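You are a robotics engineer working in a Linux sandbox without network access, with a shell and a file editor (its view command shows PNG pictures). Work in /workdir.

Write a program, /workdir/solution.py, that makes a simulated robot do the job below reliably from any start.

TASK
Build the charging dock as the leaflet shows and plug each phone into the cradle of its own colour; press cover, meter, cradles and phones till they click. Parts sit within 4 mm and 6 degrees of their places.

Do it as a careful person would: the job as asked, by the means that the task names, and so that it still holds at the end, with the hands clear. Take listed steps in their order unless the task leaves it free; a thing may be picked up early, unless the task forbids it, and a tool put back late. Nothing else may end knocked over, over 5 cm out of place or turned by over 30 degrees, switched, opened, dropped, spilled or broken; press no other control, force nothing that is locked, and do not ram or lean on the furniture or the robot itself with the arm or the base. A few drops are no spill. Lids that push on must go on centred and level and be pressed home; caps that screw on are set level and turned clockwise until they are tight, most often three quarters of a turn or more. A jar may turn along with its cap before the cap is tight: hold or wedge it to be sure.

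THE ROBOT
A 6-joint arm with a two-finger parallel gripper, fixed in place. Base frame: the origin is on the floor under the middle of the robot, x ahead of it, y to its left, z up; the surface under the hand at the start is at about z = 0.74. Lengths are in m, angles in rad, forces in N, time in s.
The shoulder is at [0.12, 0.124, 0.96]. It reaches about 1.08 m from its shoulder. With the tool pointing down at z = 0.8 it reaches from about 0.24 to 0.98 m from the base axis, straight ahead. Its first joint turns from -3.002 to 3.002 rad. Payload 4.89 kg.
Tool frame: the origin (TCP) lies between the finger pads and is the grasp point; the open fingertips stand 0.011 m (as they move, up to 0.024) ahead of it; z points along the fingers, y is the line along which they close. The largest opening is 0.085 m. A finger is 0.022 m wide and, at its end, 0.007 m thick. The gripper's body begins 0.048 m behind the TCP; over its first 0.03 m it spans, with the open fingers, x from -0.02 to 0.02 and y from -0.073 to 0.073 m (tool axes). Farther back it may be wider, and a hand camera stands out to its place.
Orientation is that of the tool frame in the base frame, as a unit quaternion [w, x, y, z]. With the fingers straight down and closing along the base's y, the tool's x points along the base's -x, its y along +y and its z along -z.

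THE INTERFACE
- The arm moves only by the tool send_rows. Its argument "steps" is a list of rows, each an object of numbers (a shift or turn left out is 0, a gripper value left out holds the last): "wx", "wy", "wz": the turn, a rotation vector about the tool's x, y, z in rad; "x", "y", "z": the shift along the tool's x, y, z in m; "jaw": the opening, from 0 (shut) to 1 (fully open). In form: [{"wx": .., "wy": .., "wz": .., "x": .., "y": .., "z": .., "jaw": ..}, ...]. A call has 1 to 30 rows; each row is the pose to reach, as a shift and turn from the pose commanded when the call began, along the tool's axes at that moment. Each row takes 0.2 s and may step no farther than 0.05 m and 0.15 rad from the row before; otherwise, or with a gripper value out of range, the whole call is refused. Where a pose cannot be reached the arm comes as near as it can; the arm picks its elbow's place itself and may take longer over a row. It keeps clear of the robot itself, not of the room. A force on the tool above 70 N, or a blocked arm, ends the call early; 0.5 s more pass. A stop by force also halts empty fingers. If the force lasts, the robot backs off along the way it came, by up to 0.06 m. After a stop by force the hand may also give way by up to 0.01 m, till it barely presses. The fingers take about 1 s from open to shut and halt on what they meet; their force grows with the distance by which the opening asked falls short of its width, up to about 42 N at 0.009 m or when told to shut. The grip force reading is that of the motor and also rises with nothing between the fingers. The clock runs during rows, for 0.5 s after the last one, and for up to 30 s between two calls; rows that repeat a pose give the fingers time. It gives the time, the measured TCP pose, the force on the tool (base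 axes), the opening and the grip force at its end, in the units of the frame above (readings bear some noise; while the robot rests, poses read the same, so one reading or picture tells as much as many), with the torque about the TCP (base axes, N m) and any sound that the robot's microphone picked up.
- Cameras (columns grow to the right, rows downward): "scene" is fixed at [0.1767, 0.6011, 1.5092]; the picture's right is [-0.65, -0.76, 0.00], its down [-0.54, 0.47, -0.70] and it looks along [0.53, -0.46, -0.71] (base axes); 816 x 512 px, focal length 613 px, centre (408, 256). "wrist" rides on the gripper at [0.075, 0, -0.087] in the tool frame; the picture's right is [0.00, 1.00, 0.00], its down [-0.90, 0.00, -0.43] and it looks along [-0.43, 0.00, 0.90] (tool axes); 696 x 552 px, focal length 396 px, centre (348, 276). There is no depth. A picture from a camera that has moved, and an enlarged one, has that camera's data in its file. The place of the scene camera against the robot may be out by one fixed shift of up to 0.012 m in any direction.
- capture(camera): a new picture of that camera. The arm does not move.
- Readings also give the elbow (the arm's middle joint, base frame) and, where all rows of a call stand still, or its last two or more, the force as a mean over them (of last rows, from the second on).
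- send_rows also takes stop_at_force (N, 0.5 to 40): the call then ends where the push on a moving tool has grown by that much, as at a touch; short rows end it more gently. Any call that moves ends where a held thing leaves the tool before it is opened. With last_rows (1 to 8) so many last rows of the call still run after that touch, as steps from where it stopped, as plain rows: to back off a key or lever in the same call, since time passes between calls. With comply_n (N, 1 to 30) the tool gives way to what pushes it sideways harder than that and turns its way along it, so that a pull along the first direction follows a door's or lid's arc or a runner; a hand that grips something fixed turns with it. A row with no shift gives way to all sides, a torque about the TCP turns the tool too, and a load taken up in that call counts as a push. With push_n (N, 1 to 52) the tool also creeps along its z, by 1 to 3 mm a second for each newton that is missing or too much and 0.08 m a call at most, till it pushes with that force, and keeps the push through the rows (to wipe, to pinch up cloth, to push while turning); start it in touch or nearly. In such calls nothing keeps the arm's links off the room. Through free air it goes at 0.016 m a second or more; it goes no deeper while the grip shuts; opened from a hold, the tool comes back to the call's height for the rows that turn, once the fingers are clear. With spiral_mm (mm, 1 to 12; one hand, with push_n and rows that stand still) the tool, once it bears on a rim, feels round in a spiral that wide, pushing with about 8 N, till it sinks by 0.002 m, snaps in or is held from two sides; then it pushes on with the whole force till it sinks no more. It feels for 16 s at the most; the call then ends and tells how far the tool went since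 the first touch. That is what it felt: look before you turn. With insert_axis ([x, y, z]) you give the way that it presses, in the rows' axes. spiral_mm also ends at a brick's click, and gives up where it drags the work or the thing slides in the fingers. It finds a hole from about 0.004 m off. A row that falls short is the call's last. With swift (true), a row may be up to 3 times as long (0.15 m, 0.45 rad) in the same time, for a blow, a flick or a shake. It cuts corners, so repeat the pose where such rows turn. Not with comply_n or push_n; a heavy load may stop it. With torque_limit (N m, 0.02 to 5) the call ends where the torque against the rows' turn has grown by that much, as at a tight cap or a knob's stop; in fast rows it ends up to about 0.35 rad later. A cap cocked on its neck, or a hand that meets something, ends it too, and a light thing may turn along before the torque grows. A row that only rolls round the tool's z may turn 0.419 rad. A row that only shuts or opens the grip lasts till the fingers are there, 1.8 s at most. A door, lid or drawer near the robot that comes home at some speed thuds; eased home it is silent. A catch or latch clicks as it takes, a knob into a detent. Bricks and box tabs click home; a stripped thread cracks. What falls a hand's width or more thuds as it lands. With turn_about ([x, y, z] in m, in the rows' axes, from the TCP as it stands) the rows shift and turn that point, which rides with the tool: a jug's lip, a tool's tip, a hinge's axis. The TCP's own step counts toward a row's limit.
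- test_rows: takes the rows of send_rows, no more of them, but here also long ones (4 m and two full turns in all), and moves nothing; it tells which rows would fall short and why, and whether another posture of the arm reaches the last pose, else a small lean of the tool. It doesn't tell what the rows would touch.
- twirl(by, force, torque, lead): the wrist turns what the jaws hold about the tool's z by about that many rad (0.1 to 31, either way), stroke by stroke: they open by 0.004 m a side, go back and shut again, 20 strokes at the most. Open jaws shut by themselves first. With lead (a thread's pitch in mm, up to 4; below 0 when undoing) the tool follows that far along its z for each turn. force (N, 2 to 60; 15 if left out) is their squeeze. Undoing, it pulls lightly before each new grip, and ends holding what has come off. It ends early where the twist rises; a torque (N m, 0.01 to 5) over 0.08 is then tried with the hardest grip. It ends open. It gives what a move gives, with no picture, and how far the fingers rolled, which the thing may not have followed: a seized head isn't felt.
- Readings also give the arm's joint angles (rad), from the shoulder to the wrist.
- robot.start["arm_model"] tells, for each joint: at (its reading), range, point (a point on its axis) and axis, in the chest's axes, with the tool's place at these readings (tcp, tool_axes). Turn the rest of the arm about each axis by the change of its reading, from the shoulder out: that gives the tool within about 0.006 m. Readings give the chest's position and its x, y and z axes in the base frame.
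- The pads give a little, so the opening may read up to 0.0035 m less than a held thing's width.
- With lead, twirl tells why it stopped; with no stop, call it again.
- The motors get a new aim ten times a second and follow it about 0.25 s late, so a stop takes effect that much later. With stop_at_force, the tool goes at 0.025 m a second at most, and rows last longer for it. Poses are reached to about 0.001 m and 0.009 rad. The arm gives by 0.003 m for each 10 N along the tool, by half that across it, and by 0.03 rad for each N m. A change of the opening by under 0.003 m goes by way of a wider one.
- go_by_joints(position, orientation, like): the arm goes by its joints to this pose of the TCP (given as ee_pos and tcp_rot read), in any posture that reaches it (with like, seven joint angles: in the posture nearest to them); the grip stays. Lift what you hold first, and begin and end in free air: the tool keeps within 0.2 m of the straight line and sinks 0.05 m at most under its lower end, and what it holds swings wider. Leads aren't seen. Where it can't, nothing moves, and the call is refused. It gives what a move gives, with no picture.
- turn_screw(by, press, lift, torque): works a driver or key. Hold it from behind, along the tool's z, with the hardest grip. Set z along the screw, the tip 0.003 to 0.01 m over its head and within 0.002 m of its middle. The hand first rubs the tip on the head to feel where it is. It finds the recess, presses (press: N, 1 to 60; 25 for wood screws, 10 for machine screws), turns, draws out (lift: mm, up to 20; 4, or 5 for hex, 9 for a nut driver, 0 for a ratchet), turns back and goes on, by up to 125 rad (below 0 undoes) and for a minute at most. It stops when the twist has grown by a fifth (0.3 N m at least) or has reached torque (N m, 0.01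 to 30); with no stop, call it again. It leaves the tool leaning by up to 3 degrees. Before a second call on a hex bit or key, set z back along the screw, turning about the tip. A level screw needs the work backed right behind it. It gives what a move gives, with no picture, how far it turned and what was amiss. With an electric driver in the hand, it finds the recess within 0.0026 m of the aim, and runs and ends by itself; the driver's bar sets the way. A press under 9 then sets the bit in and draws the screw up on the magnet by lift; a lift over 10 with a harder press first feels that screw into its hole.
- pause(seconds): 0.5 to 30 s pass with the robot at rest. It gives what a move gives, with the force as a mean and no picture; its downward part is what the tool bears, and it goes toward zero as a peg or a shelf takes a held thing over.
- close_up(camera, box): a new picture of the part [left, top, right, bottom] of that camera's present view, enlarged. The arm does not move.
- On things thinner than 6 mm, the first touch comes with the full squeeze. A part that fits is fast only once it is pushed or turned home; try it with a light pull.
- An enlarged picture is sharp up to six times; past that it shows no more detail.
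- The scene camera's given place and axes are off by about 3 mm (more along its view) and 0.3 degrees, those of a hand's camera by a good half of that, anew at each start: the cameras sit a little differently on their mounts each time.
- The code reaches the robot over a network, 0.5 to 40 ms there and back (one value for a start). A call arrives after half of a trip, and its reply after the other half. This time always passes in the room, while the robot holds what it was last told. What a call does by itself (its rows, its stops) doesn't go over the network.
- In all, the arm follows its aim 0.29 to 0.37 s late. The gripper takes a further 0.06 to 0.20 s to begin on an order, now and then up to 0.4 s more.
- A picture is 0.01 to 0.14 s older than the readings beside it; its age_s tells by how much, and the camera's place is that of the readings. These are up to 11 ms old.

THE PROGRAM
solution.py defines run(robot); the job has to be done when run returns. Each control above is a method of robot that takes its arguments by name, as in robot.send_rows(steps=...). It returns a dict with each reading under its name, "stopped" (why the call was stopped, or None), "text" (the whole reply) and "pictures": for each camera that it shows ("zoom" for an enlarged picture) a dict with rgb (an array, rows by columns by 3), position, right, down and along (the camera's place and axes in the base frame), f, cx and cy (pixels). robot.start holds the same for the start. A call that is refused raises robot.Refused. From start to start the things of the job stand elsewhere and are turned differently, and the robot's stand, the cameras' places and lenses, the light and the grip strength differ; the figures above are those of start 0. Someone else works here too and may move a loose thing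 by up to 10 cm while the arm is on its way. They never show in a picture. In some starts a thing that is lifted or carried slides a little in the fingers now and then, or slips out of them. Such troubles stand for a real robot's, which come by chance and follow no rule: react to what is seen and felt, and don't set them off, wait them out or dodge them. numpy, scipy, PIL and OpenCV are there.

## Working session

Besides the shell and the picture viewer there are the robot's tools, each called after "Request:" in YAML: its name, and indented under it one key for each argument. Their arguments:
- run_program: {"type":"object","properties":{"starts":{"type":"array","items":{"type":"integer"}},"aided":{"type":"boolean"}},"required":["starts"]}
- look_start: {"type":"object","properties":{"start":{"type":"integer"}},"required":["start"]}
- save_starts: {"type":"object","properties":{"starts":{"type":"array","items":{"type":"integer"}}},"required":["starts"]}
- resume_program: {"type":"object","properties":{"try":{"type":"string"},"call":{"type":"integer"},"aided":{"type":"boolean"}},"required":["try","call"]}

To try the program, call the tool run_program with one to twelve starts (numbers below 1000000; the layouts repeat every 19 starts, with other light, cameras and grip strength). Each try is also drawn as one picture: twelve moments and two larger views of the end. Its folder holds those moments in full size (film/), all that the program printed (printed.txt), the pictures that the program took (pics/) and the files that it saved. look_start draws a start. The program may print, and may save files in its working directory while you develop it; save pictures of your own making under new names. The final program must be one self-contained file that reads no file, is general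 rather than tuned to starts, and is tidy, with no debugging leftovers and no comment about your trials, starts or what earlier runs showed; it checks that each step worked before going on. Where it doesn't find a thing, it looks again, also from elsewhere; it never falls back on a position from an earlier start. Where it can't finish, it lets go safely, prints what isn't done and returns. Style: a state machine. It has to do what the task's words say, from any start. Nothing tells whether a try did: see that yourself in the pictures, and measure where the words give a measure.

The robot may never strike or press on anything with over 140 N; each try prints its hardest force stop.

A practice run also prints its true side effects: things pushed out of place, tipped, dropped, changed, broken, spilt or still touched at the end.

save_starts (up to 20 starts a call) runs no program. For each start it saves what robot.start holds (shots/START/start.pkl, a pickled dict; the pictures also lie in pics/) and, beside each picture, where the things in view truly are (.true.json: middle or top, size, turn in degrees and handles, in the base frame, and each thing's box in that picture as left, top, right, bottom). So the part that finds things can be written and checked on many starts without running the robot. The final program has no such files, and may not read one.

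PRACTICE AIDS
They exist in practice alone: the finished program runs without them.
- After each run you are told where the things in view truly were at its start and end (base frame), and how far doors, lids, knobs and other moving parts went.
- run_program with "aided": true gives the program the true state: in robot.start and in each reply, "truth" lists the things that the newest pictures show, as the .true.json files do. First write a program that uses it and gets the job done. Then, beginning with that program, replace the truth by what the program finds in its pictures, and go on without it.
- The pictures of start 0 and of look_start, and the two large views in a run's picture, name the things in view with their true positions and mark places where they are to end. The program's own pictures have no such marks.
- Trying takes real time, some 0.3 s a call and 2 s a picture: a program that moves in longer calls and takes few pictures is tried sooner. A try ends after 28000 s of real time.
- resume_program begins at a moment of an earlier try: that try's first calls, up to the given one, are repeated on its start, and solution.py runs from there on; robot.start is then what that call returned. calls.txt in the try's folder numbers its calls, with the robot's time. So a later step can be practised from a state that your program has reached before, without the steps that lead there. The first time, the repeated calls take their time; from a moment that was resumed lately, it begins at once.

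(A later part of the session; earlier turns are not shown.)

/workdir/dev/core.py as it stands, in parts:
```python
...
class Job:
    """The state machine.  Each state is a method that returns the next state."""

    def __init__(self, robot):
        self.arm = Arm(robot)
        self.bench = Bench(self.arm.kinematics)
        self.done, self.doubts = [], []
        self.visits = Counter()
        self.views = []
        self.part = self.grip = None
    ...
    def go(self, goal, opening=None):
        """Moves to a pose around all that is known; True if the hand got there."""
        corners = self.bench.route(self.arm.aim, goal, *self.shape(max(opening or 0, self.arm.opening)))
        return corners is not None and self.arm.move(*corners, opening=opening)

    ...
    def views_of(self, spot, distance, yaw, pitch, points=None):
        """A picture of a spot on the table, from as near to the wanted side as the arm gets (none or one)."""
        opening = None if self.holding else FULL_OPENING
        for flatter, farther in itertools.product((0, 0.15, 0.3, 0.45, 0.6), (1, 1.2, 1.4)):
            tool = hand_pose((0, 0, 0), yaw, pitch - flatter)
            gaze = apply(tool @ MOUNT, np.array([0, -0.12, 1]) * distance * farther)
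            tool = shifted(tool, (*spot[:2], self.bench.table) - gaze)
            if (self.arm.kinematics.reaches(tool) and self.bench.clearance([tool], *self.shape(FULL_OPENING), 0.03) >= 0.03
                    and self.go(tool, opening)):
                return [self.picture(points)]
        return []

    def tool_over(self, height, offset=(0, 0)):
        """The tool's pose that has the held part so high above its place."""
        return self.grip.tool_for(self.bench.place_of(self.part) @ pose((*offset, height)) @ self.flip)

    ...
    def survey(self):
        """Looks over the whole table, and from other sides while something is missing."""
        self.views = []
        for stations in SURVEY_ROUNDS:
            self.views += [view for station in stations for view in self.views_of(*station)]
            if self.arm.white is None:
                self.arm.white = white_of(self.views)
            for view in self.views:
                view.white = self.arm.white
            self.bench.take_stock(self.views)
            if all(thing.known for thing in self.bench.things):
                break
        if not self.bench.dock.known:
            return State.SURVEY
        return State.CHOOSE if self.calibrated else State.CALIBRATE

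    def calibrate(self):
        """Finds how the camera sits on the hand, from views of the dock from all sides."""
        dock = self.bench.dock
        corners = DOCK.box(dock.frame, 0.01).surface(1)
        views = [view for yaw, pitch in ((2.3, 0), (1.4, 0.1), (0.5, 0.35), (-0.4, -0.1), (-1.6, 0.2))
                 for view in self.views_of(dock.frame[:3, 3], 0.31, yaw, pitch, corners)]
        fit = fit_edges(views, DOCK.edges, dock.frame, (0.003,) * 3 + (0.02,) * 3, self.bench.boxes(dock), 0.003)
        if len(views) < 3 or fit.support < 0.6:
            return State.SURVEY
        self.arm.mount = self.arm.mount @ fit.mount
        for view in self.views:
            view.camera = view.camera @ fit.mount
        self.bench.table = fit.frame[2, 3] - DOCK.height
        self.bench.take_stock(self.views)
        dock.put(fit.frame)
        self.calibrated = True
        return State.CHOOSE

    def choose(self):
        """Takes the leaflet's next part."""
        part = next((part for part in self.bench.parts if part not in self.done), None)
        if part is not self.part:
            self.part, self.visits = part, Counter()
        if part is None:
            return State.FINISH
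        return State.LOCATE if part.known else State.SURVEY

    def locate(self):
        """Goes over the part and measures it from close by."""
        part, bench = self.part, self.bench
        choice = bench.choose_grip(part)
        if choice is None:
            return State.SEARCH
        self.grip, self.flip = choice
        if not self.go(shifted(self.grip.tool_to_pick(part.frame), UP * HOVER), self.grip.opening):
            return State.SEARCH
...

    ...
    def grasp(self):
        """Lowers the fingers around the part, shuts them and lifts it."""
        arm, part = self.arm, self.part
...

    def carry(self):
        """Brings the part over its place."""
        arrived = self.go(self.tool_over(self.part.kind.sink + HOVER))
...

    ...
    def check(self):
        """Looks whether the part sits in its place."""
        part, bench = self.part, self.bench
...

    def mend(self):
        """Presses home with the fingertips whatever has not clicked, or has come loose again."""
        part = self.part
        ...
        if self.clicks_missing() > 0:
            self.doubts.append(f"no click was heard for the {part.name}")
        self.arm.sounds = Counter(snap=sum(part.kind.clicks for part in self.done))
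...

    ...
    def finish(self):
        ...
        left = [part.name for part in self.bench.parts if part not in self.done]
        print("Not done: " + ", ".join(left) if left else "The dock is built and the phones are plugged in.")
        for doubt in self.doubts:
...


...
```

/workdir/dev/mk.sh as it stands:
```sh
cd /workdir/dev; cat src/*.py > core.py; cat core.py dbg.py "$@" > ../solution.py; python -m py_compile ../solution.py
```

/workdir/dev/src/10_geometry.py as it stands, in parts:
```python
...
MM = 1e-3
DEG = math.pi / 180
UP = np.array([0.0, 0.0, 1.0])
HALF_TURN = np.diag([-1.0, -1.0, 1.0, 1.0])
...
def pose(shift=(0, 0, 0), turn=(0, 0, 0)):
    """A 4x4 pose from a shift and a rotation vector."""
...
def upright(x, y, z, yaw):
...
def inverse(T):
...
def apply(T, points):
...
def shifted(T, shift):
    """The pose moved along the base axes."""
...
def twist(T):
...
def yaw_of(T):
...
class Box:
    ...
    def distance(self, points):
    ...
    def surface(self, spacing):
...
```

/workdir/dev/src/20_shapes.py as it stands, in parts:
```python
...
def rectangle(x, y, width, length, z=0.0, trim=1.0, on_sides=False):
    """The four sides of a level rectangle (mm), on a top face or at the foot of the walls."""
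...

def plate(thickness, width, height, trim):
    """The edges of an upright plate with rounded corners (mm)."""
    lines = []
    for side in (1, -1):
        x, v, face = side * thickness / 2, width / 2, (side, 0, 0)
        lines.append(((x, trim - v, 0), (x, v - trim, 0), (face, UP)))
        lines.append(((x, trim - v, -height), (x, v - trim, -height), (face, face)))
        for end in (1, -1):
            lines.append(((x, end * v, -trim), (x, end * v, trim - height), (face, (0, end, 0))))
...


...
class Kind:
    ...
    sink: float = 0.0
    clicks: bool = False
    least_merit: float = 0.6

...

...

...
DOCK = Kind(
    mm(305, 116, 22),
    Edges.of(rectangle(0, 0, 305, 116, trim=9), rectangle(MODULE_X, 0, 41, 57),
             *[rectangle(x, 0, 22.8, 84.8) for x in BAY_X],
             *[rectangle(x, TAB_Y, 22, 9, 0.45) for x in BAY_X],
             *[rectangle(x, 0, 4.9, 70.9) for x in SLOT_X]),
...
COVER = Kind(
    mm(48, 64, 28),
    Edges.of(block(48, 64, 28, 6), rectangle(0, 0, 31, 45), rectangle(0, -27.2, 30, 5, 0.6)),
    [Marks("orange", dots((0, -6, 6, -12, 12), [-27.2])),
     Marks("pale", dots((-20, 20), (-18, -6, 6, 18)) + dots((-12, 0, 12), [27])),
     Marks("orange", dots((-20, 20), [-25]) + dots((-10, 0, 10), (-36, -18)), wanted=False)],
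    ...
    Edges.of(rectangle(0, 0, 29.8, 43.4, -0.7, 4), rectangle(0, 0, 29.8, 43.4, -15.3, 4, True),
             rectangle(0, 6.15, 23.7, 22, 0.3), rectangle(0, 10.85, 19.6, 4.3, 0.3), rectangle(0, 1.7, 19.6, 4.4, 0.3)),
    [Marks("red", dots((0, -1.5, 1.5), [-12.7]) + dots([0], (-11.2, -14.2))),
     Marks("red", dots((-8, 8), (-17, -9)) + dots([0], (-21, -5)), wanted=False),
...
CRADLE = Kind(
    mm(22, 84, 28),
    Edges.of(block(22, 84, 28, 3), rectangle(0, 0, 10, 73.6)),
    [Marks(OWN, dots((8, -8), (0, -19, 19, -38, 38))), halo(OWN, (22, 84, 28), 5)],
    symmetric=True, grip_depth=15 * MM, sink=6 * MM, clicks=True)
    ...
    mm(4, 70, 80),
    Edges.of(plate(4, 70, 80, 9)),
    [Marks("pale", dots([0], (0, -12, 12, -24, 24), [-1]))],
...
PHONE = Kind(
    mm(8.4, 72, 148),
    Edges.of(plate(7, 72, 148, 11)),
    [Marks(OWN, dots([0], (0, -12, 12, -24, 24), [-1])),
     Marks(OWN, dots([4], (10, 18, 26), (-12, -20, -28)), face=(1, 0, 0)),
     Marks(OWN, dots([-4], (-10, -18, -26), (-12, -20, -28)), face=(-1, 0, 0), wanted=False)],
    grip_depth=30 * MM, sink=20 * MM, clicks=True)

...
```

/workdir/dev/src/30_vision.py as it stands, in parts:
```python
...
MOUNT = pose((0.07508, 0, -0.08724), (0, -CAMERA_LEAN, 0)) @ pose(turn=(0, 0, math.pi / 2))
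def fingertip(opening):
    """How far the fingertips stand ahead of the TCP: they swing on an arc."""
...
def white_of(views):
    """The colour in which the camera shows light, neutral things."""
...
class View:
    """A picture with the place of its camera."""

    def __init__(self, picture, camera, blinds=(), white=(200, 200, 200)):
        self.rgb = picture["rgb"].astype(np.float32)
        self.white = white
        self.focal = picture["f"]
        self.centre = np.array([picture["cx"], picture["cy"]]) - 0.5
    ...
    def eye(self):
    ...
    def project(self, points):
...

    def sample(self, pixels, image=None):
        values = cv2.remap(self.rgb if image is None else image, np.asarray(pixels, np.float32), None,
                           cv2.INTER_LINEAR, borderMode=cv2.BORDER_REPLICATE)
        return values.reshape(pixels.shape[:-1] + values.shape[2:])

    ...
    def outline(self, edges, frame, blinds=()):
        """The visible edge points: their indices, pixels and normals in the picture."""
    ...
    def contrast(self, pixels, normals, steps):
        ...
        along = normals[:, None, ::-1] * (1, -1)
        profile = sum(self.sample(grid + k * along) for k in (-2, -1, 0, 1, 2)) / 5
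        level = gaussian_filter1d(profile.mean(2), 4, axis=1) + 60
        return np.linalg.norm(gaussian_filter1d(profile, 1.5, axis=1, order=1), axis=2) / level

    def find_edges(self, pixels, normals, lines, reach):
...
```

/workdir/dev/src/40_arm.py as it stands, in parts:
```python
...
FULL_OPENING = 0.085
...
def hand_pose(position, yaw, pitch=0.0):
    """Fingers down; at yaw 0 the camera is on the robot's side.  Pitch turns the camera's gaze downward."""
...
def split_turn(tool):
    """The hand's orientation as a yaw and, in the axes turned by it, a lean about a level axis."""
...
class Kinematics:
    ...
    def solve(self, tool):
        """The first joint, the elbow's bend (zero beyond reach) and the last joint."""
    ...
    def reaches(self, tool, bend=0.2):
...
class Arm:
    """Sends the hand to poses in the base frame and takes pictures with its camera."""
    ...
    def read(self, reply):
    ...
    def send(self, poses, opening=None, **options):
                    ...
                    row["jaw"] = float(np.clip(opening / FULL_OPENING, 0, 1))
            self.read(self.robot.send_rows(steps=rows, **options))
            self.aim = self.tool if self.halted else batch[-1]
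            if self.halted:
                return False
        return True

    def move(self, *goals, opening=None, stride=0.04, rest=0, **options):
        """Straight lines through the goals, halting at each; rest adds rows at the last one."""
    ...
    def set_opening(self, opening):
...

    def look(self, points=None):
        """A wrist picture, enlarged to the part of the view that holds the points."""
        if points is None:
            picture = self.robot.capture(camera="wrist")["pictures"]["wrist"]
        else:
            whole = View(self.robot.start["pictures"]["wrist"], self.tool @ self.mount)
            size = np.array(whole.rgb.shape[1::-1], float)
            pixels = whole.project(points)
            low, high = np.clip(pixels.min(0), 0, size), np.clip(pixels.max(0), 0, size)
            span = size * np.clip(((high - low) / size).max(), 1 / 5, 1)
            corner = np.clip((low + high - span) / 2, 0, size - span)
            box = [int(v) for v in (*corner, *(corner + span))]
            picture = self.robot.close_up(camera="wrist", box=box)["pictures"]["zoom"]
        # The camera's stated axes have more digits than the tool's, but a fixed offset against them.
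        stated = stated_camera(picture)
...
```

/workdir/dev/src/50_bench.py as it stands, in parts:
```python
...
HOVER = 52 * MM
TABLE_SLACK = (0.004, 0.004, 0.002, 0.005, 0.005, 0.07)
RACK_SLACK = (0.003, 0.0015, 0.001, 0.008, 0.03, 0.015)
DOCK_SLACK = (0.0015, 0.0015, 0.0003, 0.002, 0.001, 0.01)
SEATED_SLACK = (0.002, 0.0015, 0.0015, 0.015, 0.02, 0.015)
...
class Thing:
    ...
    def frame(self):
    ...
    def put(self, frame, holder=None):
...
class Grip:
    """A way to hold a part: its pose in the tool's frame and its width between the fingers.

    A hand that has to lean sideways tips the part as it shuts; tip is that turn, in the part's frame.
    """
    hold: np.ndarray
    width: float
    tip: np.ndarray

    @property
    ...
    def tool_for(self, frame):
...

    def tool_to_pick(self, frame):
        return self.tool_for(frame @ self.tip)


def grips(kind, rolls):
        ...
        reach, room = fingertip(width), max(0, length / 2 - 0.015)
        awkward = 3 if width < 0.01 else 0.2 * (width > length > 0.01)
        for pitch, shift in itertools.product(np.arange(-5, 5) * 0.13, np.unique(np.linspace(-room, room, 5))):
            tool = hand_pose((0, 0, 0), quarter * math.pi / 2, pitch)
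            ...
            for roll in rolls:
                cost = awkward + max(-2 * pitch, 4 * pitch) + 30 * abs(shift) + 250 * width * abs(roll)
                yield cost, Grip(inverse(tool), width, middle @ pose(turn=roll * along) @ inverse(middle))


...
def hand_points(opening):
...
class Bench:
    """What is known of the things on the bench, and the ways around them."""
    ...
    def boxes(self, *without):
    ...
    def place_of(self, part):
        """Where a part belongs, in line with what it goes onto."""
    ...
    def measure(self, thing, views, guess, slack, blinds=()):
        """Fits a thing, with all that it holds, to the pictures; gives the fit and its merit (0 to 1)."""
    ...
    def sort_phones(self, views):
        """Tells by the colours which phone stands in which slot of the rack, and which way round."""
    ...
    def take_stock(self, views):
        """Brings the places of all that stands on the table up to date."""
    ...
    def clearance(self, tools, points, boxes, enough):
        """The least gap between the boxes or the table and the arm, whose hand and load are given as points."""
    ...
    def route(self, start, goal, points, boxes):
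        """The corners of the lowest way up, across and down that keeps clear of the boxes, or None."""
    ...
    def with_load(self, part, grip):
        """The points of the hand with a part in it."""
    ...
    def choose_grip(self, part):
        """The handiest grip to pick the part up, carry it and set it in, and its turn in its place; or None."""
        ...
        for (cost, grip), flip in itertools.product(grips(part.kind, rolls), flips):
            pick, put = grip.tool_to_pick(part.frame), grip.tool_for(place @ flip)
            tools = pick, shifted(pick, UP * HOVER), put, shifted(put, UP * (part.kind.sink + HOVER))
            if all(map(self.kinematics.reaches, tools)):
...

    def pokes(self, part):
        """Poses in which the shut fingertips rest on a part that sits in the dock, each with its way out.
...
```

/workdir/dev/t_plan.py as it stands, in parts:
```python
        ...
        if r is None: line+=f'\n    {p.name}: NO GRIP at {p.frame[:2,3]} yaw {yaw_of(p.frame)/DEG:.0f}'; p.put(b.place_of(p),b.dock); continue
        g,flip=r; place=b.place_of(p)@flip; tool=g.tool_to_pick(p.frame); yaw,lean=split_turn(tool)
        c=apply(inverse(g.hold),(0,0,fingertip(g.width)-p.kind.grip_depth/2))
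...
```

View /tmp/s.png

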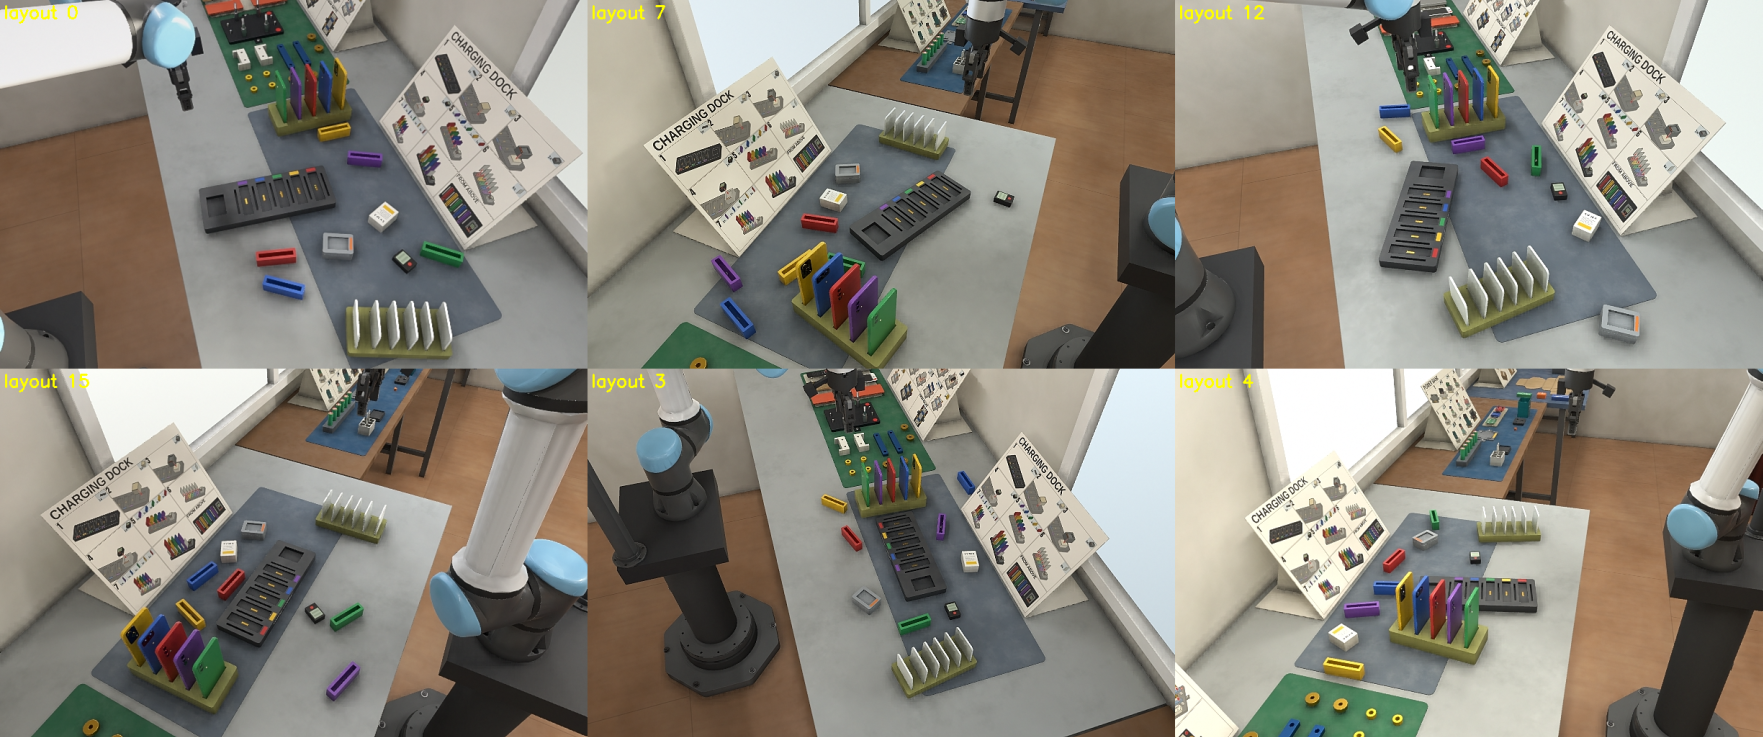

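```bash
cd /workdir/dev; cp -r src src_v1; python - <<'E'
def sub(path,a,b):
    s=open(path).read(); assert s.count(a)==1,(path,a,s.count(a)); open(path,'w').write(s.replace(a,b))
p='src/20_shapes.py'
sub(p,'''def plate(thickness, width, height, trim):
    """The edges of an upright plate with rounded corners (mm)."""
    lines = []
    for side in (1, -1):
        x, v, face = side * thickness / 2, width / 2, (side, 0, 0)
        lines.append(((x, trim - v, 0), (x, v - trim, 0), (face, UP)))
        lines.append(((x, trim - v, -height), (x, v - trim, -height), (face, face)))
''','''def plate(thickness, width, height, trim, inset):
    """The edges of an upright plate (mm); its rounded rim shows them a little inside its size."""
    lines = []
    for side in (1, -1):
        x, v, face = side * thickness / 2, width / 2 - inset, (side, 0, 0)
        lines.append(((x, trim - v, -inset), (x, v - trim, -inset), (face, UP)))
        lines.append(((x, trim - v, inset - height), (x, v - trim, inset - height), (face, face)))
''')
sub(p,"plate(4, 70, 80, 9)","plate(4, 70, 80, 9, 0.2)")
sub(p,"plate(7, 72, 148, 11)","plate(7, 72, 148, 11, 0.6)")
sub(p,''',
             rectangle(0, 6.15, 23.7, 22, 0.3), rectangle(0, 10.85, 19.6, 4.3, 0.3), rectangle(0, 1.7, 19.6, 4.4, 0.3)),''',''',
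             rectangle(0, 6.15, 23.7, 22, 0.3)),''')
sub(p,"    clicks: bool = False\n","    play: float = 1.2 * MM\n    clicks: bool = False\n")
sub(p,"grip_depth=30 * MM, sink=20 * MM, clicks=True","grip_depth=30 * MM, sink=20 * MM, play=2.5 * MM, clicks=True")

p='src/30_vision.py'
sub(p,'''    """A picture with the place of its camera."""
''','''    """A picture with the place of its camera.

    Of a held thing there may be several layers, taken over different ground; only edges that all of them have count.
    """
''')
sub(p,"        self.white = white\n","        self.layers = [self.rgb]\n        self.white = white\n")
sub(p,'''        profile = sum(self.sample(grid + k * along) for k in (-2, -1, 0, 1, 2)) / 5
        level = gaussian_filter1d(profile.mean(2), 4, axis=1) + 60
        return np.linalg.norm(gaussian_filter1d(profile, 1.5, axis=1, order=1), axis=2) / level
''','''        strengths = []
        for layer in self.layers:
            profile = sum(self.sample(grid + k * along, layer) for k in (-2, -1, 0, 1, 2)) / 5
            level = gaussian_filter1d(profile.mean(2), 4, axis=1) + 60
            strengths.append(np.linalg.norm(gaussian_filter1d(profile, 1.5, axis=1, order=1), axis=2) / level)
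        return np.min(strengths, axis=0)
''')
sub(p,'''    def sample(self, pixels, image=None):
        values = cv2.remap(self.rgb if image is None else image, np.asarray(pixels, np.float32), None,
                           cv2.INTER_LINEAR, borderMode=cv2.BORDER_REPLICATE)
''','''    @staticmethod
    def sample(pixels, image):
        values = cv2.remap(image, np.asarray(pixels, np.float32), None, cv2.INTER_LINEAR, None, cv2.BORDER_REPLICATE)
''')

p='src/40_arm.py'
sub(p,'''            self.read(self.robot.send_rows(steps=rows, **options))
''','''            try:
                self.read(self.robot.send_rows(steps=rows, **options))
            except self.robot.Refused:
                return False
''')
sub(p,'''    def look(self, points=None):
        """A wrist picture, enlarged to the part of the view that holds the points."""
        if points is None:
            picture = self.robot.capture(camera="wrist")["pictures"]["wrist"]
        else:
            whole = View(self.robot.start["pictures"]["wrist"], self.tool @ self.mount)
            size = np.array(whole.rgb.shape[1::-1], float)
            pixels = whole.project(points)
            low, high = np.clip(pixels.min(0), 0, size), np.clip(pixels.max(0), 0, size)
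            span = size * np.clip(((high - low) / size).max(), 1 / 5, 1)
            corner = np.clip((low + high - span) / 2, 0, size - span)
            box = [int(v) for v in (*corner, *(corner + span))]
            picture = self.robot.close_up(camera="wrist", box=box)["pictures"]["zoom"]
''','''    def window(self, points):
        """The part of the wrist camera's view that holds the points."""
        whole = View(self.robot.start["pictures"]["wrist"], self.tool @ self.mount)
        size = np.array(whole.rgb.shape[1::-1], float)
        pixels = whole.project(points)
        low, high = np.clip(pixels.min(0), 0, size), np.clip(pixels.max(0), 0, size)
        span = size * np.clip(((high - low) / size).max(), 1 / 5, 1)
        corner = np.clip((low + high - span) / 2, 0, size - span)
        return [int(v) for v in (*corner, *(corner + span))]

    def look(self, window=None):
        """A wrist picture, whole or enlarged."""
        if window is None:
            picture = self.robot.capture(camera="wrist")["pictures"]["wrist"]
        else:
            picture = self.robot.close_up(camera="wrist", box=window)["pictures"]["zoom"]
''')

p='src/50_bench.py'
sub(p,'''    A hand that has to lean sideways tips the part as it shuts; tip is that turn, in the part's frame.
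    """
    hold: np.ndarray
    width: float
    tip: np.ndarray
''','''    A hand that has to lean sideways holds the part askew, which is only good for moving it aside.
    """
    hold: np.ndarray
    width: float
    askew: bool
''')
sub(p,'''
    def tool_to_pick(self, frame):
        return self.tool_for(frame @ self.tip)
''','')
sub(p,'''        awkward = 3 if width < 0.01 else 0.2 * (width > length > 0.01)
''','''        awkward = 3 if width < 0.01 else 0.2 * (width > length > 0.01) + 1.5 * (kind is PHONE and quarter > 0)
''')
sub(p,'''                cost = awkward + max(-2 * pitch, 4 * pitch) + 30 * abs(shift) + 250 * width * abs(roll)
                yield cost, Grip(inverse(tool), width, middle @ pose(turn=roll * along) @ inverse(middle))
''','''                cost = awkward + max(-2 * pitch, 4 * pitch) + 30 * abs(shift) + (roll != 0) + 250 * width * abs(roll)
                rolled = middle @ pose(turn=roll * along) @ inverse(middle) @ tool
                yield cost, Grip(inverse(rolled), width, roll != 0)
''')
sub(p,'''            pick, put = grip.tool_to_pick(part.frame), grip.tool_for(place @ flip)
''','''            pick, put = grip.tool_for(part.frame), grip.tool_for(part.frame if grip.askew else place @ flip)
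''')
s=open(p).read(); s=s[:s.index("    def pokes(self, part):")]
s+='''    def free_spots(self, part):
        """Poses in which a part can be set down, best first: its slot in the rack, or room between the things."""
        if part.holder not in (None, self.dock):
            return [part.frame @ pose((shift * MM, 0, 0)) for shift in (0, 1.5, -1.5, 3, -3)]
        places = [thing.frame[:2, 3] for thing in self.things if thing.known and thing is not self.board]
        spots = np.vstack([np.linspace(a, b, 6)[1:-1] for a, b in itertools.combinations(places, 2)])
        spots = np.column_stack([spots, np.full(len(spots), self.table + part.kind.height)])
        room = np.min([box.distance(spots) for box in self.boxes(part)], axis=0) - part.kind.size[:2].max() / 2
        order = np.argsort(0.05 * np.linalg.norm(spots - part.frame[:3, 3], axis=1) - np.minimum(room, 0.05))
        return [upright(*spots[k], yaw_of(part.frame)) for k in order[:20] if room[k] > 0.01]

    def pokes(self, part):
        """Poses, best first, in which the shut fingertips rest on a part that sits in the dock.

        The cover is pressed at one end; a cradle with a phone in it too, with the hand leaning outward.
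        """
        crowded = any(other.base is part and other.holder is self.dock for other in self.phones)
        ends = (1, -1) if crowded or part.kind is COVER else (0,)
        options = []
        for end, quarter, lean in itertools.product(ends, range(4), (0.45, 0.55, 0.7) if crowded else (0,)):
            edge = part.frame @ pose((0, end * part.kind.size[1] / 2, 0), (-end * lean, 0, 0))
            outward = end * ((0.011 if quarter % 2 else 0.007) - (0.004 if crowded else 0.007))
            tool = edge @ hand_pose((0, outward, fingertip(0)), quarter * math.pi / 2)
            poses = [tool @ pose((0, 0, -back)) for back in (0.002, 0.03, 0.06)]
            if all(map(self.kinematics.reaches, poses)):
                gap = self.clearance(poses, hand_points(0), self.boxes(part), 0.002)
                options.append((abs(self.kinematics.solve(tool)[2]) + 10 * lean - 3000 * gap, tool, gap))
        return [tool for _, tool, gap in sorted(options, key=lambda option: option[0]) if gap > 0]
'''
open(p,'w').write(s)
E
cat > src/60_job.py <<'E'


# ---------------------------------------------------------------- the job

class State(Enum):
    SURVEY = auto()
    CALIBRATE = auto()
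    CHOOSE = auto()
    LOCATE = auto()
    SEARCH = auto()
    GRASP = auto()
    PARK = auto()
    CARRY = auto()
    ALIGN = auto()
    AIM = auto()
    PRESS = auto()
    RELEASE = auto()
    CHECK = auto()
    MEND = auto()
    FINISH = auto()
    DONE = auto()


# Where the camera looks (x, y) and from how far, with the hand's yaw and pitch; one list for each round.
SURVEY_ROUNDS = (
    [((x, y), 0.555, 0, 0.28) for x, y in ((0.5, -0.45), (0.58, -0.22), (0.58, 0.01), (0.58, 0.24), (0.51, 0.46))],
    [((0.85 * math.cos(b), 0.85 * math.sin(b)), 0.5, b, 0.1) for b in (1.0, 0.6, 0.2, -0.2, -0.6, -1.0)],
    [((0.7 * math.cos(b), 0.7 * math.sin(b)), 0.45, b + 1.4, 0.2) for b in (-0.8, -0.4, 0, 0.4, 0.8)])

# How often a state may be entered for one part.
PATIENCE = {State.SURVEY: 3, State.LOCATE: 15, State.SEARCH: 8, State.PARK: 4, State.CARRY: 10, State.ALIGN: 15}

# Where a part's foot is dipped toward its seat, in steps of its play; it is measured anew before each group.
DIPS = ([(0, 0), (0, 0), (1, 0), (-1, 0)],
        [(0, 0), (0, 1), (0, -1), (2, 0), (-2, 0)],
        [(1, 1), (-1, -1), (1, -1), (-1, 1), (0, 2), (0, -2)])
GAP = 3 * MM


class Job:
    """The state machine.  Each state is a method that returns the next state."""

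    def __init__(self, robot):
        self.arm = Arm(robot)
        self.bench = Bench(self.arm.kinematics)
        self.done, self.doubts, self.views, self.dips = [], [], [], []
        self.visits = Counter()
        self.part = self.sought = self.grip = None
        self.flip = np.eye(4)
        self.trim = np.zeros(2)
        self.weight = 0.0
        self.holding = self.calibrated = False

    def run(self):
        state = State.SURVEY
        while state is not State.DONE:
            self.visits[state] += 1
            if self.visits[state] > PATIENCE.get(state, math.inf):
                state = State.FINISH
            state = getattr(self, state.name.lower())()

    # moving and looking

    def shape(self, opening):
        if self.holding:
            return self.bench.with_load(self.part, self.grip), self.bench.boxes(self.part)
        return hand_points(round(opening, 3)), self.bench.boxes()

    def go(self, goal, opening=None):
        """Moves to a pose around all that is known; True if the hand got there."""
        corners = self.bench.route(self.arm.aim, goal, *self.shape(max(opening or 0, self.arm.opening)))
        return corners is not None and self.arm.move(*corners, opening=opening)

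    def rise(self, height, **options):
        return self.arm.move(shifted(self.arm.aim, UP * height), **options)

    def picture(self, points=None):
        view = self.arm.look(None if points is None else self.arm.window(points))
        if self.holding:
            view.blinds.append(self.part.kind.box(self.held(), 3 * MM))
        return view

    def views_of(self, spot, distance, yaw, pitch, points=None):
        """A picture of a spot on the table, from as near to the wanted side as the arm gets (none or one)."""
        for flatter, farther in itertools.product((0, 0.15, 0.3, 0.45, 0.6), (1, 1.2, 1.4)):
            tool = hand_pose((0, 0, 0), yaw, pitch - flatter)
            gaze = apply(tool @ MOUNT, np.array([0, -0.12, 1]) * distance * farther)
            tool = shifted(tool, (*spot[:2], self.bench.table) - gaze)
            free = self.bench.clearance([tool], *self.shape(FULL_OPENING), 0.03) >= 0.03
            if free and self.arm.kinematics.reaches(tool) and self.go(tool, None if self.holding else FULL_OPENING):
                return [self.picture(points)]
        return []

    def confirm_dock(self, view):
        """Corrects the dock's place from a close picture; False if it isn't there."""
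        dock = self.bench.dock
        fit, merit = self.bench.measure(dock, [view], dock.frame, DOCK_SLACK)
        if merit > 0.45:
            dock.put(fit.frame)
        return merit > 0.45

    def look_for(self, thing):
        self.sought = thing
        return State.SEARCH

    # the part in the hand

    def held(self):
        return self.arm.tool @ self.grip.hold

    def tool_over(self, height):
        """The tool's pose that has the held part so high above its place."""
        return self.grip.tool_for(self.bench.place_of(self.part) @ pose((*self.trim, height)) @ self.flip)

    def foot(self):
        """Where the held part's foot is, counted from its seat."""
        foot = pose((0, 0, -self.part.kind.height))
        return (inverse(self.bench.place_of(self.part) @ foot) @ self.held() @ foot)[:3, 3]

    def still_holding(self):
        self.holding = abs(self.arm.opening - self.grip.width - MM) < 5 * MM
        return self.holding

    def lost(self):
        """The part has left the fingers."""
        self.part.put(self.held())
        return self.look_for(self.part)

    def let_go(self, margin):
        self.arm.set_opening(min(FULL_OPENING, self.grip.width + margin))
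        self.holding = False
        self.rise(HOVER, stride=0.02)

    def set_down(self):
        """Stands the held part on a free spot, feeling for it; True if it is out of the hand."""
        for spot in self.bench.free_spots(self.part):
            tool = self.grip.tool_for(spot)
            above = shifted(tool, UP * HOVER)
            if self.arm.kinematics.reaches(above) and self.go(above):
                self.arm.move(shifted(tool, -UP * 3 * MM), stop_at_force=4)
                if self.arm.tool[2, 3] - tool[2, 3] < 7 * MM:
                    self.let_go(0.013)
                    self.part.put(spot, self.part.holder if self.part.holder is not self.bench.dock else None)
                    return True
                self.arm.move(above)
            if not self.still_holding():
                return True
        return False

    def clicks_missing(self):
        return sum(part.kind.clicks for part in self.done) - self.arm.sounds["snap"] + self.arm.sounds["pop"]

    def poke(self, part):
        """Presses on a part with the shut fingertips, till it clicks or is firm."""
        arm = self.arm
        for tool in self.bench.pokes(part):
            ready, near = (tool @ pose((0, 0, -back)) for back in (0.06, 0.005))
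            if self.go(ready, 0):
                snaps = arm.sounds["snap"]
                if arm.move(near, stop_at_force=5):
                    for depth in np.arange(-1, 10, 1.5) * MM:
                        arm.move(tool @ pose((0, 0, depth)))
                        if arm.sounds["snap"] > snaps or np.linalg.norm(arm.force) > 10:
                            break
                arm.move(ready, stride=0.02)
                return

    # the states

    def survey(self):
        """Looks over the whole table, and from other sides while something is missing."""
        self.views = []
        for stations in SURVEY_ROUNDS:
            self.views += [view for station in stations for view in self.views_of(*station)]
            if self.arm.white is None:
                self.arm.white = white_of(self.views)
            for view in self.views:
                view.white = self.arm.white
            self.bench.take_stock(self.views)
            if all(thing.known for thing in self.bench.things):
                break
        if not self.bench.dock.known:
            return State.SURVEY
        return State.CHOOSE if self.calibrated else State.CALIBRATE

    def calibrate(self):
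        """Finds how the camera sits on the hand, from views of the dock from all sides."""
        dock = self.bench.dock
        corners = DOCK.box(dock.frame, 0.01).surface(1)
        views = [view for yaw, pitch in ((2.3, 0), (1.4, 0.1), (0.5, 0.35), (-0.4, -0.1), (-1.6, 0.2))
                 for view in self.views_of(dock.frame[:3, 3], 0.31, yaw, pitch, corners)]
        fit = fit_edges(views, DOCK.edges, dock.frame, (0.003,) * 3 + (0.02,) * 3, self.bench.boxes(dock), 0.003)
        if len(views) < 3 or fit.support < 0.6:
            return State.SURVEY
        self.arm.mount = self.arm.mount @ fit.mount
        for view in self.views:
            view.camera = view.camera @ fit.mount
        self.bench.table = fit.frame[2, 3] - DOCK.height
        self.bench.take_stock(self.views)
        dock.put(fit.frame)
        self.calibrated = True
        return State.CHOOSE

    def choose(self):
        """Takes the leaflet's next part."""
        if self.holding:
            return State.CARRY
        part = next((part for part in self.bench.parts if part not in self.done), None)
        if part is not self.part:
            self.part, self.visits = part, Counter()
        if part is None:
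            return State.FINISH
        return State.LOCATE if part.known else State.SURVEY

    def locate(self):
        """Goes over the part and measures it from close by."""
        part, bench = self.part, self.bench
        choice = bench.choose_grip(part)
        if choice is None:
            return self.look_for(part)
        self.grip, self.flip = choice
        if not self.go(shifted(self.grip.tool_for(part.frame), UP * HOVER), self.grip.opening):
            return self.look_for(part)
        views, expected = [self.picture()], part.frame
        guesses = [expected, expected @ HALF_TURN] if part.kind is PHONE else [expected]
        fit, merit = max((bench.measure(part, views, guess, RACK_SLACK if part.holder else TABLE_SLACK)
                          for guess in guesses), key=lambda outcome: outcome[1])
        if merit < (0.35 if self.visits[State.SEARCH] else part.kind.least_merit):
            return self.look_for(part)
        part.put(fit.frame, part.holder)
        change = twist(inverse(expected) @ fit.frame)
        return State.GRASP if np.linalg.norm(change * (1, 1, 1, 0.05, 0.05, 0.05)) < 8 * MM else State.LOCATE

    def search(self):
        """Looks around the place where a thing was last known, and then everywhere."""
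        thing, bench = self.sought.holder or self.sought, self.bench
        spot, views = thing.frame[:3, 3], []
        for side in (0, 1.0, -1.0):
            views += self.views_of(spot, 0.42, math.atan2(spot[1], spot[0]) + side, 0.2)
            if views and bench.search(thing, views):
                if thing is bench.phone_rack:
                    bench.sort_phones(views)
                return State.CHOOSE
        thing.put(None)
        return State.SURVEY

    def grasp(self):
        """Lowers the fingers around the part, shuts them and lifts it."""
        arm, part = self.arm, self.part
        tool = self.grip.tool_for(part.frame)
        arm.move(shifted(tool, UP * (part.kind.grip_depth + 6 * MM)))
        if arm.move(tool, stop_at_force=7):
            arm.set_opening(0)
            if self.still_holding():
                self.grip.hold = inverse(arm.tool) @ part.frame
                self.trim = np.zeros(2)
                self.visits[State.AIM] = 0
                self.rise(HOVER, stride=0.015)
                if not self.still_holding():
                    return self.lost()
                return State.PARK if self.grip.askew else State.CARRY
            arm.set_opening(self.grip.opening)
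        arm.move(shifted(tool, UP * HOVER))
        return State.LOCATE

    def park(self):
        """Sets the part down to grip it afresh."""
        return State.LOCATE if self.set_down() else State.CARRY

    def carry(self):
        """Brings the part over its place."""
        arrived = self.go(self.tool_over(self.part.kind.sink + HOVER))
        if not self.still_holding():
            return self.lost()
        return State.ALIGN if arrived else State.PARK

    def align(self):
        """Measures where the dock stands now and how the part sits in the fingers."""
        arm, part = self.arm, self.part
        arm.move(self.tool_over(part.kind.sink + HOVER), stride=0.015)
        if not self.confirm_dock(self.picture()) and not self.visits[State.SEARCH]:
            return self.look_for(self.bench.dock)
        window = arm.window(part.kind.box(self.held(), 0.012).surface(1))
        upper = arm.look(window)
        arm.move(self.tool_over(part.kind.sink + 0.6 * HOVER))
        if not self.still_holding():
            return self.lost()
        view = arm.look(window)
        view.layers.append(upper.rgb)
        closing = np.abs(self.grip.hold[1, :3])
        slack = np.concatenate([0.003 - 0.002 * closing, 0.015 + 0.045 * closing])
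        fit, merit = max((self.bench.measure(part, [view], self.held(), slack * wider) for wider in (1, 3)),
                         key=lambda outcome: outcome[1])
        self.grip.hold = inverse(arm.tool) @ fit.frame
        group = self.visits[State.AIM] // 4
        if group >= len(DIPS):
            return State.PARK
        self.dips = list(DIPS[group])
        return State.AIM

    def aim(self):
        """Lines the part's foot up just above its seat."""
        arm, kind = self.arm, self.part.kind
        if not self.dips:
            return State.ALIGN
        wanted = self.trim = kind.play * np.array(self.dips.pop(0))
        for _ in range(3):
            arm.move(self.tool_over(kind.sink + GAP), stride=0.02, rest=2)
            miss = self.foot()[:2] - wanted
            self.trim = self.trim - 0.7 * miss
            if np.linalg.norm(miss) < MM:
                break
        self.weight = arm.force[2]
        return State.PRESS if self.still_holding() else self.lost()

    def press(self):
        """Pushes the part down, yielding to the walls of its seat, till it clicks or bears on the floor."""
        arm, kind = self.arm, self.part.kind
        snaps = arm.sounds["snap"]
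        lever = math.dist(apply(self.grip.hold, (0, 0, -kind.height)), (0, 0, 0))
        give = 0.7 * (0.15 * MM + 0.03 * lever ** 2)
        for height in (*np.arange(kind.sink - 3.5 * MM, 2 * MM, -4 * MM), *np.arange(1, -10, -1.5) * MM):
            arm.move(self.tool_over(height), rest=2)
            push, left = arm.force[2] - self.weight, self.foot()[2]
            if arm.sounds["snap"] > snaps:
                return State.RELEASE
            if not self.still_holding():
                return self.lost()
            if push > 9 and left > kind.sink / 2 + MM:
                return State.AIM
            if push > (18 if kind.clicks or left > 2 * MM else 5):
                return State.RELEASE if left < 2 * MM else State.ALIGN
            side = (arm.force @ self.bench.dock.frame[:3, :3])[:2]
            self.trim = self.trim + give * (side - np.clip(side, -0.5, 0.5))
        return State.ALIGN

    def release(self):
        self.let_go(0.007 if self.part.kind is CRADLE else 0.013)
        return State.CHECK

    def check(self):
        """Looks whether the part sits in its place."""
        part, bench = self.part, self.bench
        view, place = self.picture(), bench.place_of(part) @ self.flip
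        part.put(place)
        self.confirm_dock(view)
        place = bench.place_of(part) @ self.flip
        fit, merit = bench.measure(part, [view], place, SEATED_SLACK)
        exact = merit > 0.8 and part.kind.height < 0.05 and math.dist(fit.frame[:3, 3], place[:3, 3]) < 1.5 * MM
        part.put(fit.frame if exact else place, bench.dock)
        self.done.append(part)
        return State.MEND if self.clicks_missing() > 0 else State.CHOOSE

    def mend(self):
        """Presses home with the fingertips whatever has not clicked, or has come loose again."""
        part = self.part
        suspects = [part.base, part] if self.arm.sounds["pop"] else [part, part.base]
        for suspect in dict.fromkeys(suspects + self.done[::-1]):
            if suspect.kind.clicks and self.clicks_missing() > 0:
                self.poke(suspect)
        if self.clicks_missing() > 0:
            self.doubts.append(f"no click was heard for the {part.name}")
        self.arm.sounds = Counter(snap=sum(part.kind.clicks for part in self.done))
        return State.CHOOSE

    def finish(self):
        """Empties the hand, takes it clear and tells what is left."""
        if self.holding:
            self.set_down()
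        self.rise(0.08)
        left = [part.name for part in self.bench.parts if part not in self.done]
        print("Not done: " + ", ".join(left) if left else "The dock is built and the phones are plugged in.")
        for doubt in self.doubts:
            print("Unsure: " + doubt)
        return State.DONE


def run(robot):
    Job(robot).run()
E
cat > dbg.py <<'E'

import pickle,time as _time,os,builtins,copy
def dprint(*a):
    with open('log.txt','a') as f: builtins.print(*[' '.join(str(x).split()) if not isinstance(x,str) else x for x in a],file=f)
np.set_printoptions(suppress=True,linewidth=170,precision=1)
STD={'stopped','time','ee_pos','tcp_rot','wrist_force','torque','grip_width','gripper_force','joint angles','elbow',"joints allow a turn about the tool's z of",'chest position','chest axes','text','pictures','truth','mean force'}
_read=Arm.read
G={'t':0,'n':0,'pic':0,'job':None,'state':'','nums':{}}
def _rd(s,o):
    _read(s,o); s.reply=o; G['t']=o['time']; G['n']+=1
    ex=[l[:150] for l in o['text'].split('\n') if l.split(':')[0] not in STD]
    if o['stopped']: ex.append('STOPPED '+str(o['stopped'])[:150])
    if ex: dprint('  >>',G['n']-1,ex)
Arm.read=_rd
def tw(T): return twist(T)*1000
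def draw(view,edges,frame,bl,name):
    im=np.clip(view.rgb,0,255).astype(np.uint8).copy()
    for u in view.outline(edges,frame,bl)[1]: cv2.circle(im,(int(u[0]*16),int(u[1]*16)),14,(255,0,255),-1,cv2.LINE_AA,4)
    cv2.imwrite(name,im[...,::-1],[cv2.IMWRITE_JPEG_QUALITY,85])
_look=Arm.look
def _lk(s,window=None):
    G['n']+=1; v=_look(s,window); G['nums'][id(v.rgb)]=G['n']-1; return v
Arm.look=_lk
_fit=fit_edges
def fit_edges(views,edges,guess,slack,blinds=(),mount_slack=0.0):
    f=_fit(views,edges,guess,slack,blinds,mount_slack); G['last']=(edges,blinds)
    if mount_slack: dprint('  calib',len(views),tw(f.mount),'%.2f'%f.support,tw(f.frame))
    return f
def plain(b): return {t.name:(t.holder.name if t.holder else None,t.local) for t in b.things}
def boxp(b): return (b.frame,b.half)
def viewp(v): return dict(nums=[G['nums'].get(id(l)) for l in v.layers],focal=v.focal,centre=v.centre,camera=v.camera,white=v.white,blinds=[boxp(b) for b in v.blinds])
_measure=Bench.measure
def _ms(s,thing,views,guess,slack,blinds=()):
    f,m=_measure(s,thing,views,guess,slack,blinds)
    if G['state'] not in('SURVEY','CALIBRATE','SEARCH'):
        G['pic']+=1; name='m%03d_%s_%s'%(G['pic'],G['state'],thing.name.replace(' ',''))
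        dprint('  fit %s d='%name[:4],thing.name,tw(inverse(guess)@f.frame),'merit %.2f sup %.2f seen %.2f'%(m,f.support,f.seen))
        draw(views[0],G['last'][0],f.frame,G['last'][1],name+'.jpg')
        with open('measures.pkl','ab') as o: pickle.dump(dict(name=name,thing=thing.name,things=plain(s),table=s.table,views=[viewp(v) for v in views],guess=guess,slack=np.array(slack),fit=f.frame,tool=G['job'].arm.tool),o)
    return f,m
Bench.measure=_ms
_search=Bench.search
def _se(s,thing,views):
    r=_search(s,thing,views)
    if not r or G['state']=='SEARCH':
        dprint('  search',thing.name,r,thing.frame[:3,3]*1000 if r else '')
        with open('searches.pkl','ab') as o: pickle.dump(dict(n=G['n'],thing=thing.name,things=plain(s),table=s.table,views=[viewp(v) for v in views]),o)
    return r
Bench.search=_se
_send=Arm.send
def _sd(s,poses,opening=None,**k):
    r=_send(s,poses,opening,**k); j=G['job']
    if G['state'] in('AIM','PRESS') and j.holding:
        foot=pose((0,0,-j.part.kind.height)); P=j.bench.place_of(j.part)
        e=tw(inverse(P@foot)@s.tool@j.grip.hold@foot@inverse(j.flip)); c=tw(inverse(P@foot)@s.aim@j.grip.hold@foot)
        dprint('  cmd',c[:3],'is',e[:3],e[3:].round().astype(int),'F',s.force@P[:3,:3])
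    if G['state'] in('MEND','PARK'): dprint('  at',s.tool[:3,3]*1000,s.force)
    if G['state']=='GRASP' and opening==0: dprint('  grip %.1f F %.0f'%(s.opening*1000,s.reply['gripper_force']),s.force)
    return r
Arm.send=_sd
def _wrap(st):
    name=st.name.lower(); f=getattr(Job,name)
    def g(s):
        G['state']=st.name; G['job']=s
        if st.name not in('CHOOSE','RELEASE'): dprint('[%d t=%.0f] %s %s'%(G['n']-1,G['t'],st.name,s.part.name if s.part and st.name=='LOCATE' else ''))
        if st.name in('LOCATE','SEARCH','CARRY'):
            g_=s.grip
            pickle.dump(dict(state=st.name,things=plain(s.bench),table=s.bench.table,mount=s.arm.mount,white=s.arm.white,off=s.arm.camera_offsets,sounds=dict(s.arm.sounds),aim=s.arm.aim,done=[p.name for p in s.done],part=s.part.name,sought=s.sought and s.sought.name,holding=s.holding,flip=s.flip,grip=g_ and dict(vars(g_)),start={k:s.arm.robot.start[k] for k in('arm_model','chest position')}),open('state%d.pkl'%(G['n']-1),'wb'))
        t0=_time.process_time(); r=f(s); t0=_time.process_time()-t0
        if t0>8: dprint('  cpu %.0f'%t0)
        if st.name=='LOCATE' and s.grip and s.part.known: y,l=split_turn(s.grip.tool_for(s.part.frame)); dprint('  grip w %.0f yaw %.0f roll %.2f pitch %.2f at'%(s.grip.width*1000,y/DEG,l[0],l[1]),s.part.frame[:3,3]*1000)
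        return r
    setattr(Job,name,g)
for _s in State:
    if _s.name!='DONE': _wrap(_s)
E
sed -i 's/g.tool_to_pick/g.tool_for/' t_plan.py
sh mk.sh; cat data.py; cat >> t_plan.py <<'E'
    line=''
    for stage in range(5):
        for p in b.phones[stage+1:]: p.put(np.eye(4)@pose((0,0,-1)),b.phone_rack)
        for p in b.phones[:stage+1]: p.put(b.place_of(p),b.dock)
        line+=f' {len(b.pokes(b.phones[stage].base))}/{len(b.pokes(b.phones[stage]))}'
    print('    pokes',line,'cover',len(b.pokes(b.parts[1])),'meter',len(b.pokes(b.parts[2])),flush=True)
E
export OMP_NUM_THREADS=1; (python t_plan.py 19 20 21 22 23 24 25 26 27 28 > /tmp/p1.txt 2>&1 & python t_plan.py 29 30 31 32 33 34 35 36 37 > /tmp/p2.txt 2>&1; wait); cat /tmp/p1.txt /tmp/p2.txt | grep -v "plan \|missing \[\]" | cut -c1-110 | sed 's/  */ /g'
```

```text
import pickle,glob
from core import *
np.set_printoptions(suppress=True,linewidth=170,precision=2)
def load(s):
    d=pickle.load(open(glob.glob(f'/workdir/runs/*_start{s}/survey.pkl')[0],'rb'))
    views=[View(v['pic'],v['tool']@MOUNT,hand_boxes(v['tool'],v['opening'])[:9]) for v in d['views']]
    T={}
    for tr in [d['start']['truth']]+[v['truth'] for v in d['views']]:
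        for t in tr:
            F=upright(t['centre'][0],t['centre'][1],t['foot_top_z'][1],t['yaw']*DEG)
            L=T.setdefault(t['name'],[])
            if not any(np.linalg.norm(F[:3,3]-G[:3,3])<0.005 for G in L): L.append(F)
    return views,T,d['start']
 yellow cradle: w 22 yaw -3 lean [ 0.26 -0. ] shift [ 0. -0.]
 yellow phone: w 72 yaw 179 lean [-0. 0.13] shift [-0. 0.] 
 pokes 15/4 15/4 15/4 15/4 15/4 cover 2 meter 1
 purple cradle: w 22 yaw -11 lean [ 0. -0.26] shift [-0. -0.] 
 pokes 10/3 10/3 13/3 13/4 11/4 cover 2 meter 1
 green cradle: w 22 yaw 22 lean [-0. -0.13] shift [ 0. 13.5] 
 pokes 16/3 16/3 16/3 16/3 14/3 cover 0 meter 0
 divider 1: w 70 yaw 9 lean [-0. -0.26] shift [-0. -0.]
 divider 2: w 70 yaw 9 lean [-0. -0.13] shift [-0. 0.] 
 pokes 10/4 12/4 12/4 12/4 12/4 cover 2 meter 1
 power module: w 56 yaw 67 lean [-0. -0.39] shift [-0. 0.]
 purple cradle: w 22 yaw 22 lean [ 0. -0.13] shift [0. 0.]
 yellow cradle: w 22 yaw 2 lean [ 0. -0.39] shift [ 0. 13.5] 
 pokes 16/3 16/3 16/3 16/3 16/3 cover 0 meter 0
 yellow cradle: w 22 yaw 14 lean [ 0. -0.] shift [ -0. -13.5] 
 pokes 9/3 7/3 10/3 10/3 10/3 cover 2 meter 1
 purple cradle: w 22 yaw -15 lean [ 0. -0.39] shift [0. 0.] 
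 pokes 7/3 7/3 7/3 10/4 10/4 cover 2 meter 1
 purple cradle: w 22 yaw -22 lean [ 0. -0.39] shift [0. 0.]
 blue cradle: w 22 yaw -20 lean [ 0. -0.26] shift [-0. -0.]
 green cradle: w 22 yaw 6 lean [ 0. -0.65] shift [ 0. 13.5] 
 pokes 16/4 16/4 15/4 13/4 13/4 cover 2 meter 1
 green cradle: w 22 yaw 0 lean [0. 0.] shift [ 0. 13.5]
 red phone: w 72 yaw -165 lean [-0. 0.13] shift [-0. 0.] 
 pokes 9/3 13/3 13/4 15/4 16/4 cover 2 meter 1
 blue cradle: w 22 yaw 2 lean [-0. -0.] shift [ -0. -27.] 
 pokes 16/4 16/4 16/4 12/4 8/4 cover 2 meter 1
 pokes 10/3 13/4 13/4 15/4 16/4 cover 2 meter 1
 purple cradle: w 22 yaw 7 lean [ 0. -0.13] shift [ 0. 27.] 
 pokes 14/4 13/4 13/3 7/3 6/3 cover 2 meter 1
 purple cradle: w 22 yaw -2 lean [ 0.13 -0. ] shift [0. 0.] 
 pokes 16/4 16/4 16/4 8/4 5/4 cover 2 meter 1
 pokes 13/3 10/3 10/3 10/3 10/3 cover 2 meter 1
 pokes 10/3 10/3 12/3 13/4 11/4 cover 2 meter 1
 red cradle: w 22 yaw 85 lean [ 0. -0.] shift [ -0. -13.5] 
 pokes 9/3 7/3 10/3 10/3 10/3 cover 2 meter 1
 pokes 15/4 15/4 15/4 15/4 15/4 cover 2 meter 1
 power module: w 56 yaw 1 lean [ 0. -0.13] shift [0. 0.]
 cover: w 48 yaw 6 lean [-0. -0.26] shift [-0. 0.]
 meter: w 30 yaw -61 lean [ 0. -0.13] shift [-0. -7.]
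 purple phone: w 72 yaw -1 lean [0. 0.26] shift [-0. 0.] 
 pokes 16/3 16/3 16/3 16/3 16/3 cover 0 meter 0
 pokes 7/3 9/3 13/3 13/4 15/4 cover 2 meter 1
```

```bash
cd /workdir/dev; cat >> dbg.py <<'E'
class _Spy:
    def __init__(s,r): s._r=r; s.start=r.start; s.Refused=r.Refused; s.seen={}
    def __getattr__(s,k):
        f=getattr(s._r,k)
        def g(**a):
            try: o=f(**a)
            except s.Refused as e: dprint('  REFUSED',str(e)[:200]); raise
            if o.get('truth'):
                with open('truth.pkl','ab') as h: pickle.dump((G['n']-(k!='send_rows'),o['truth']),h)
            return o
        return g
def run(robot): Job(_Spy(robot)).run()
E
sh mk.sh
```

```text
(no output)
```

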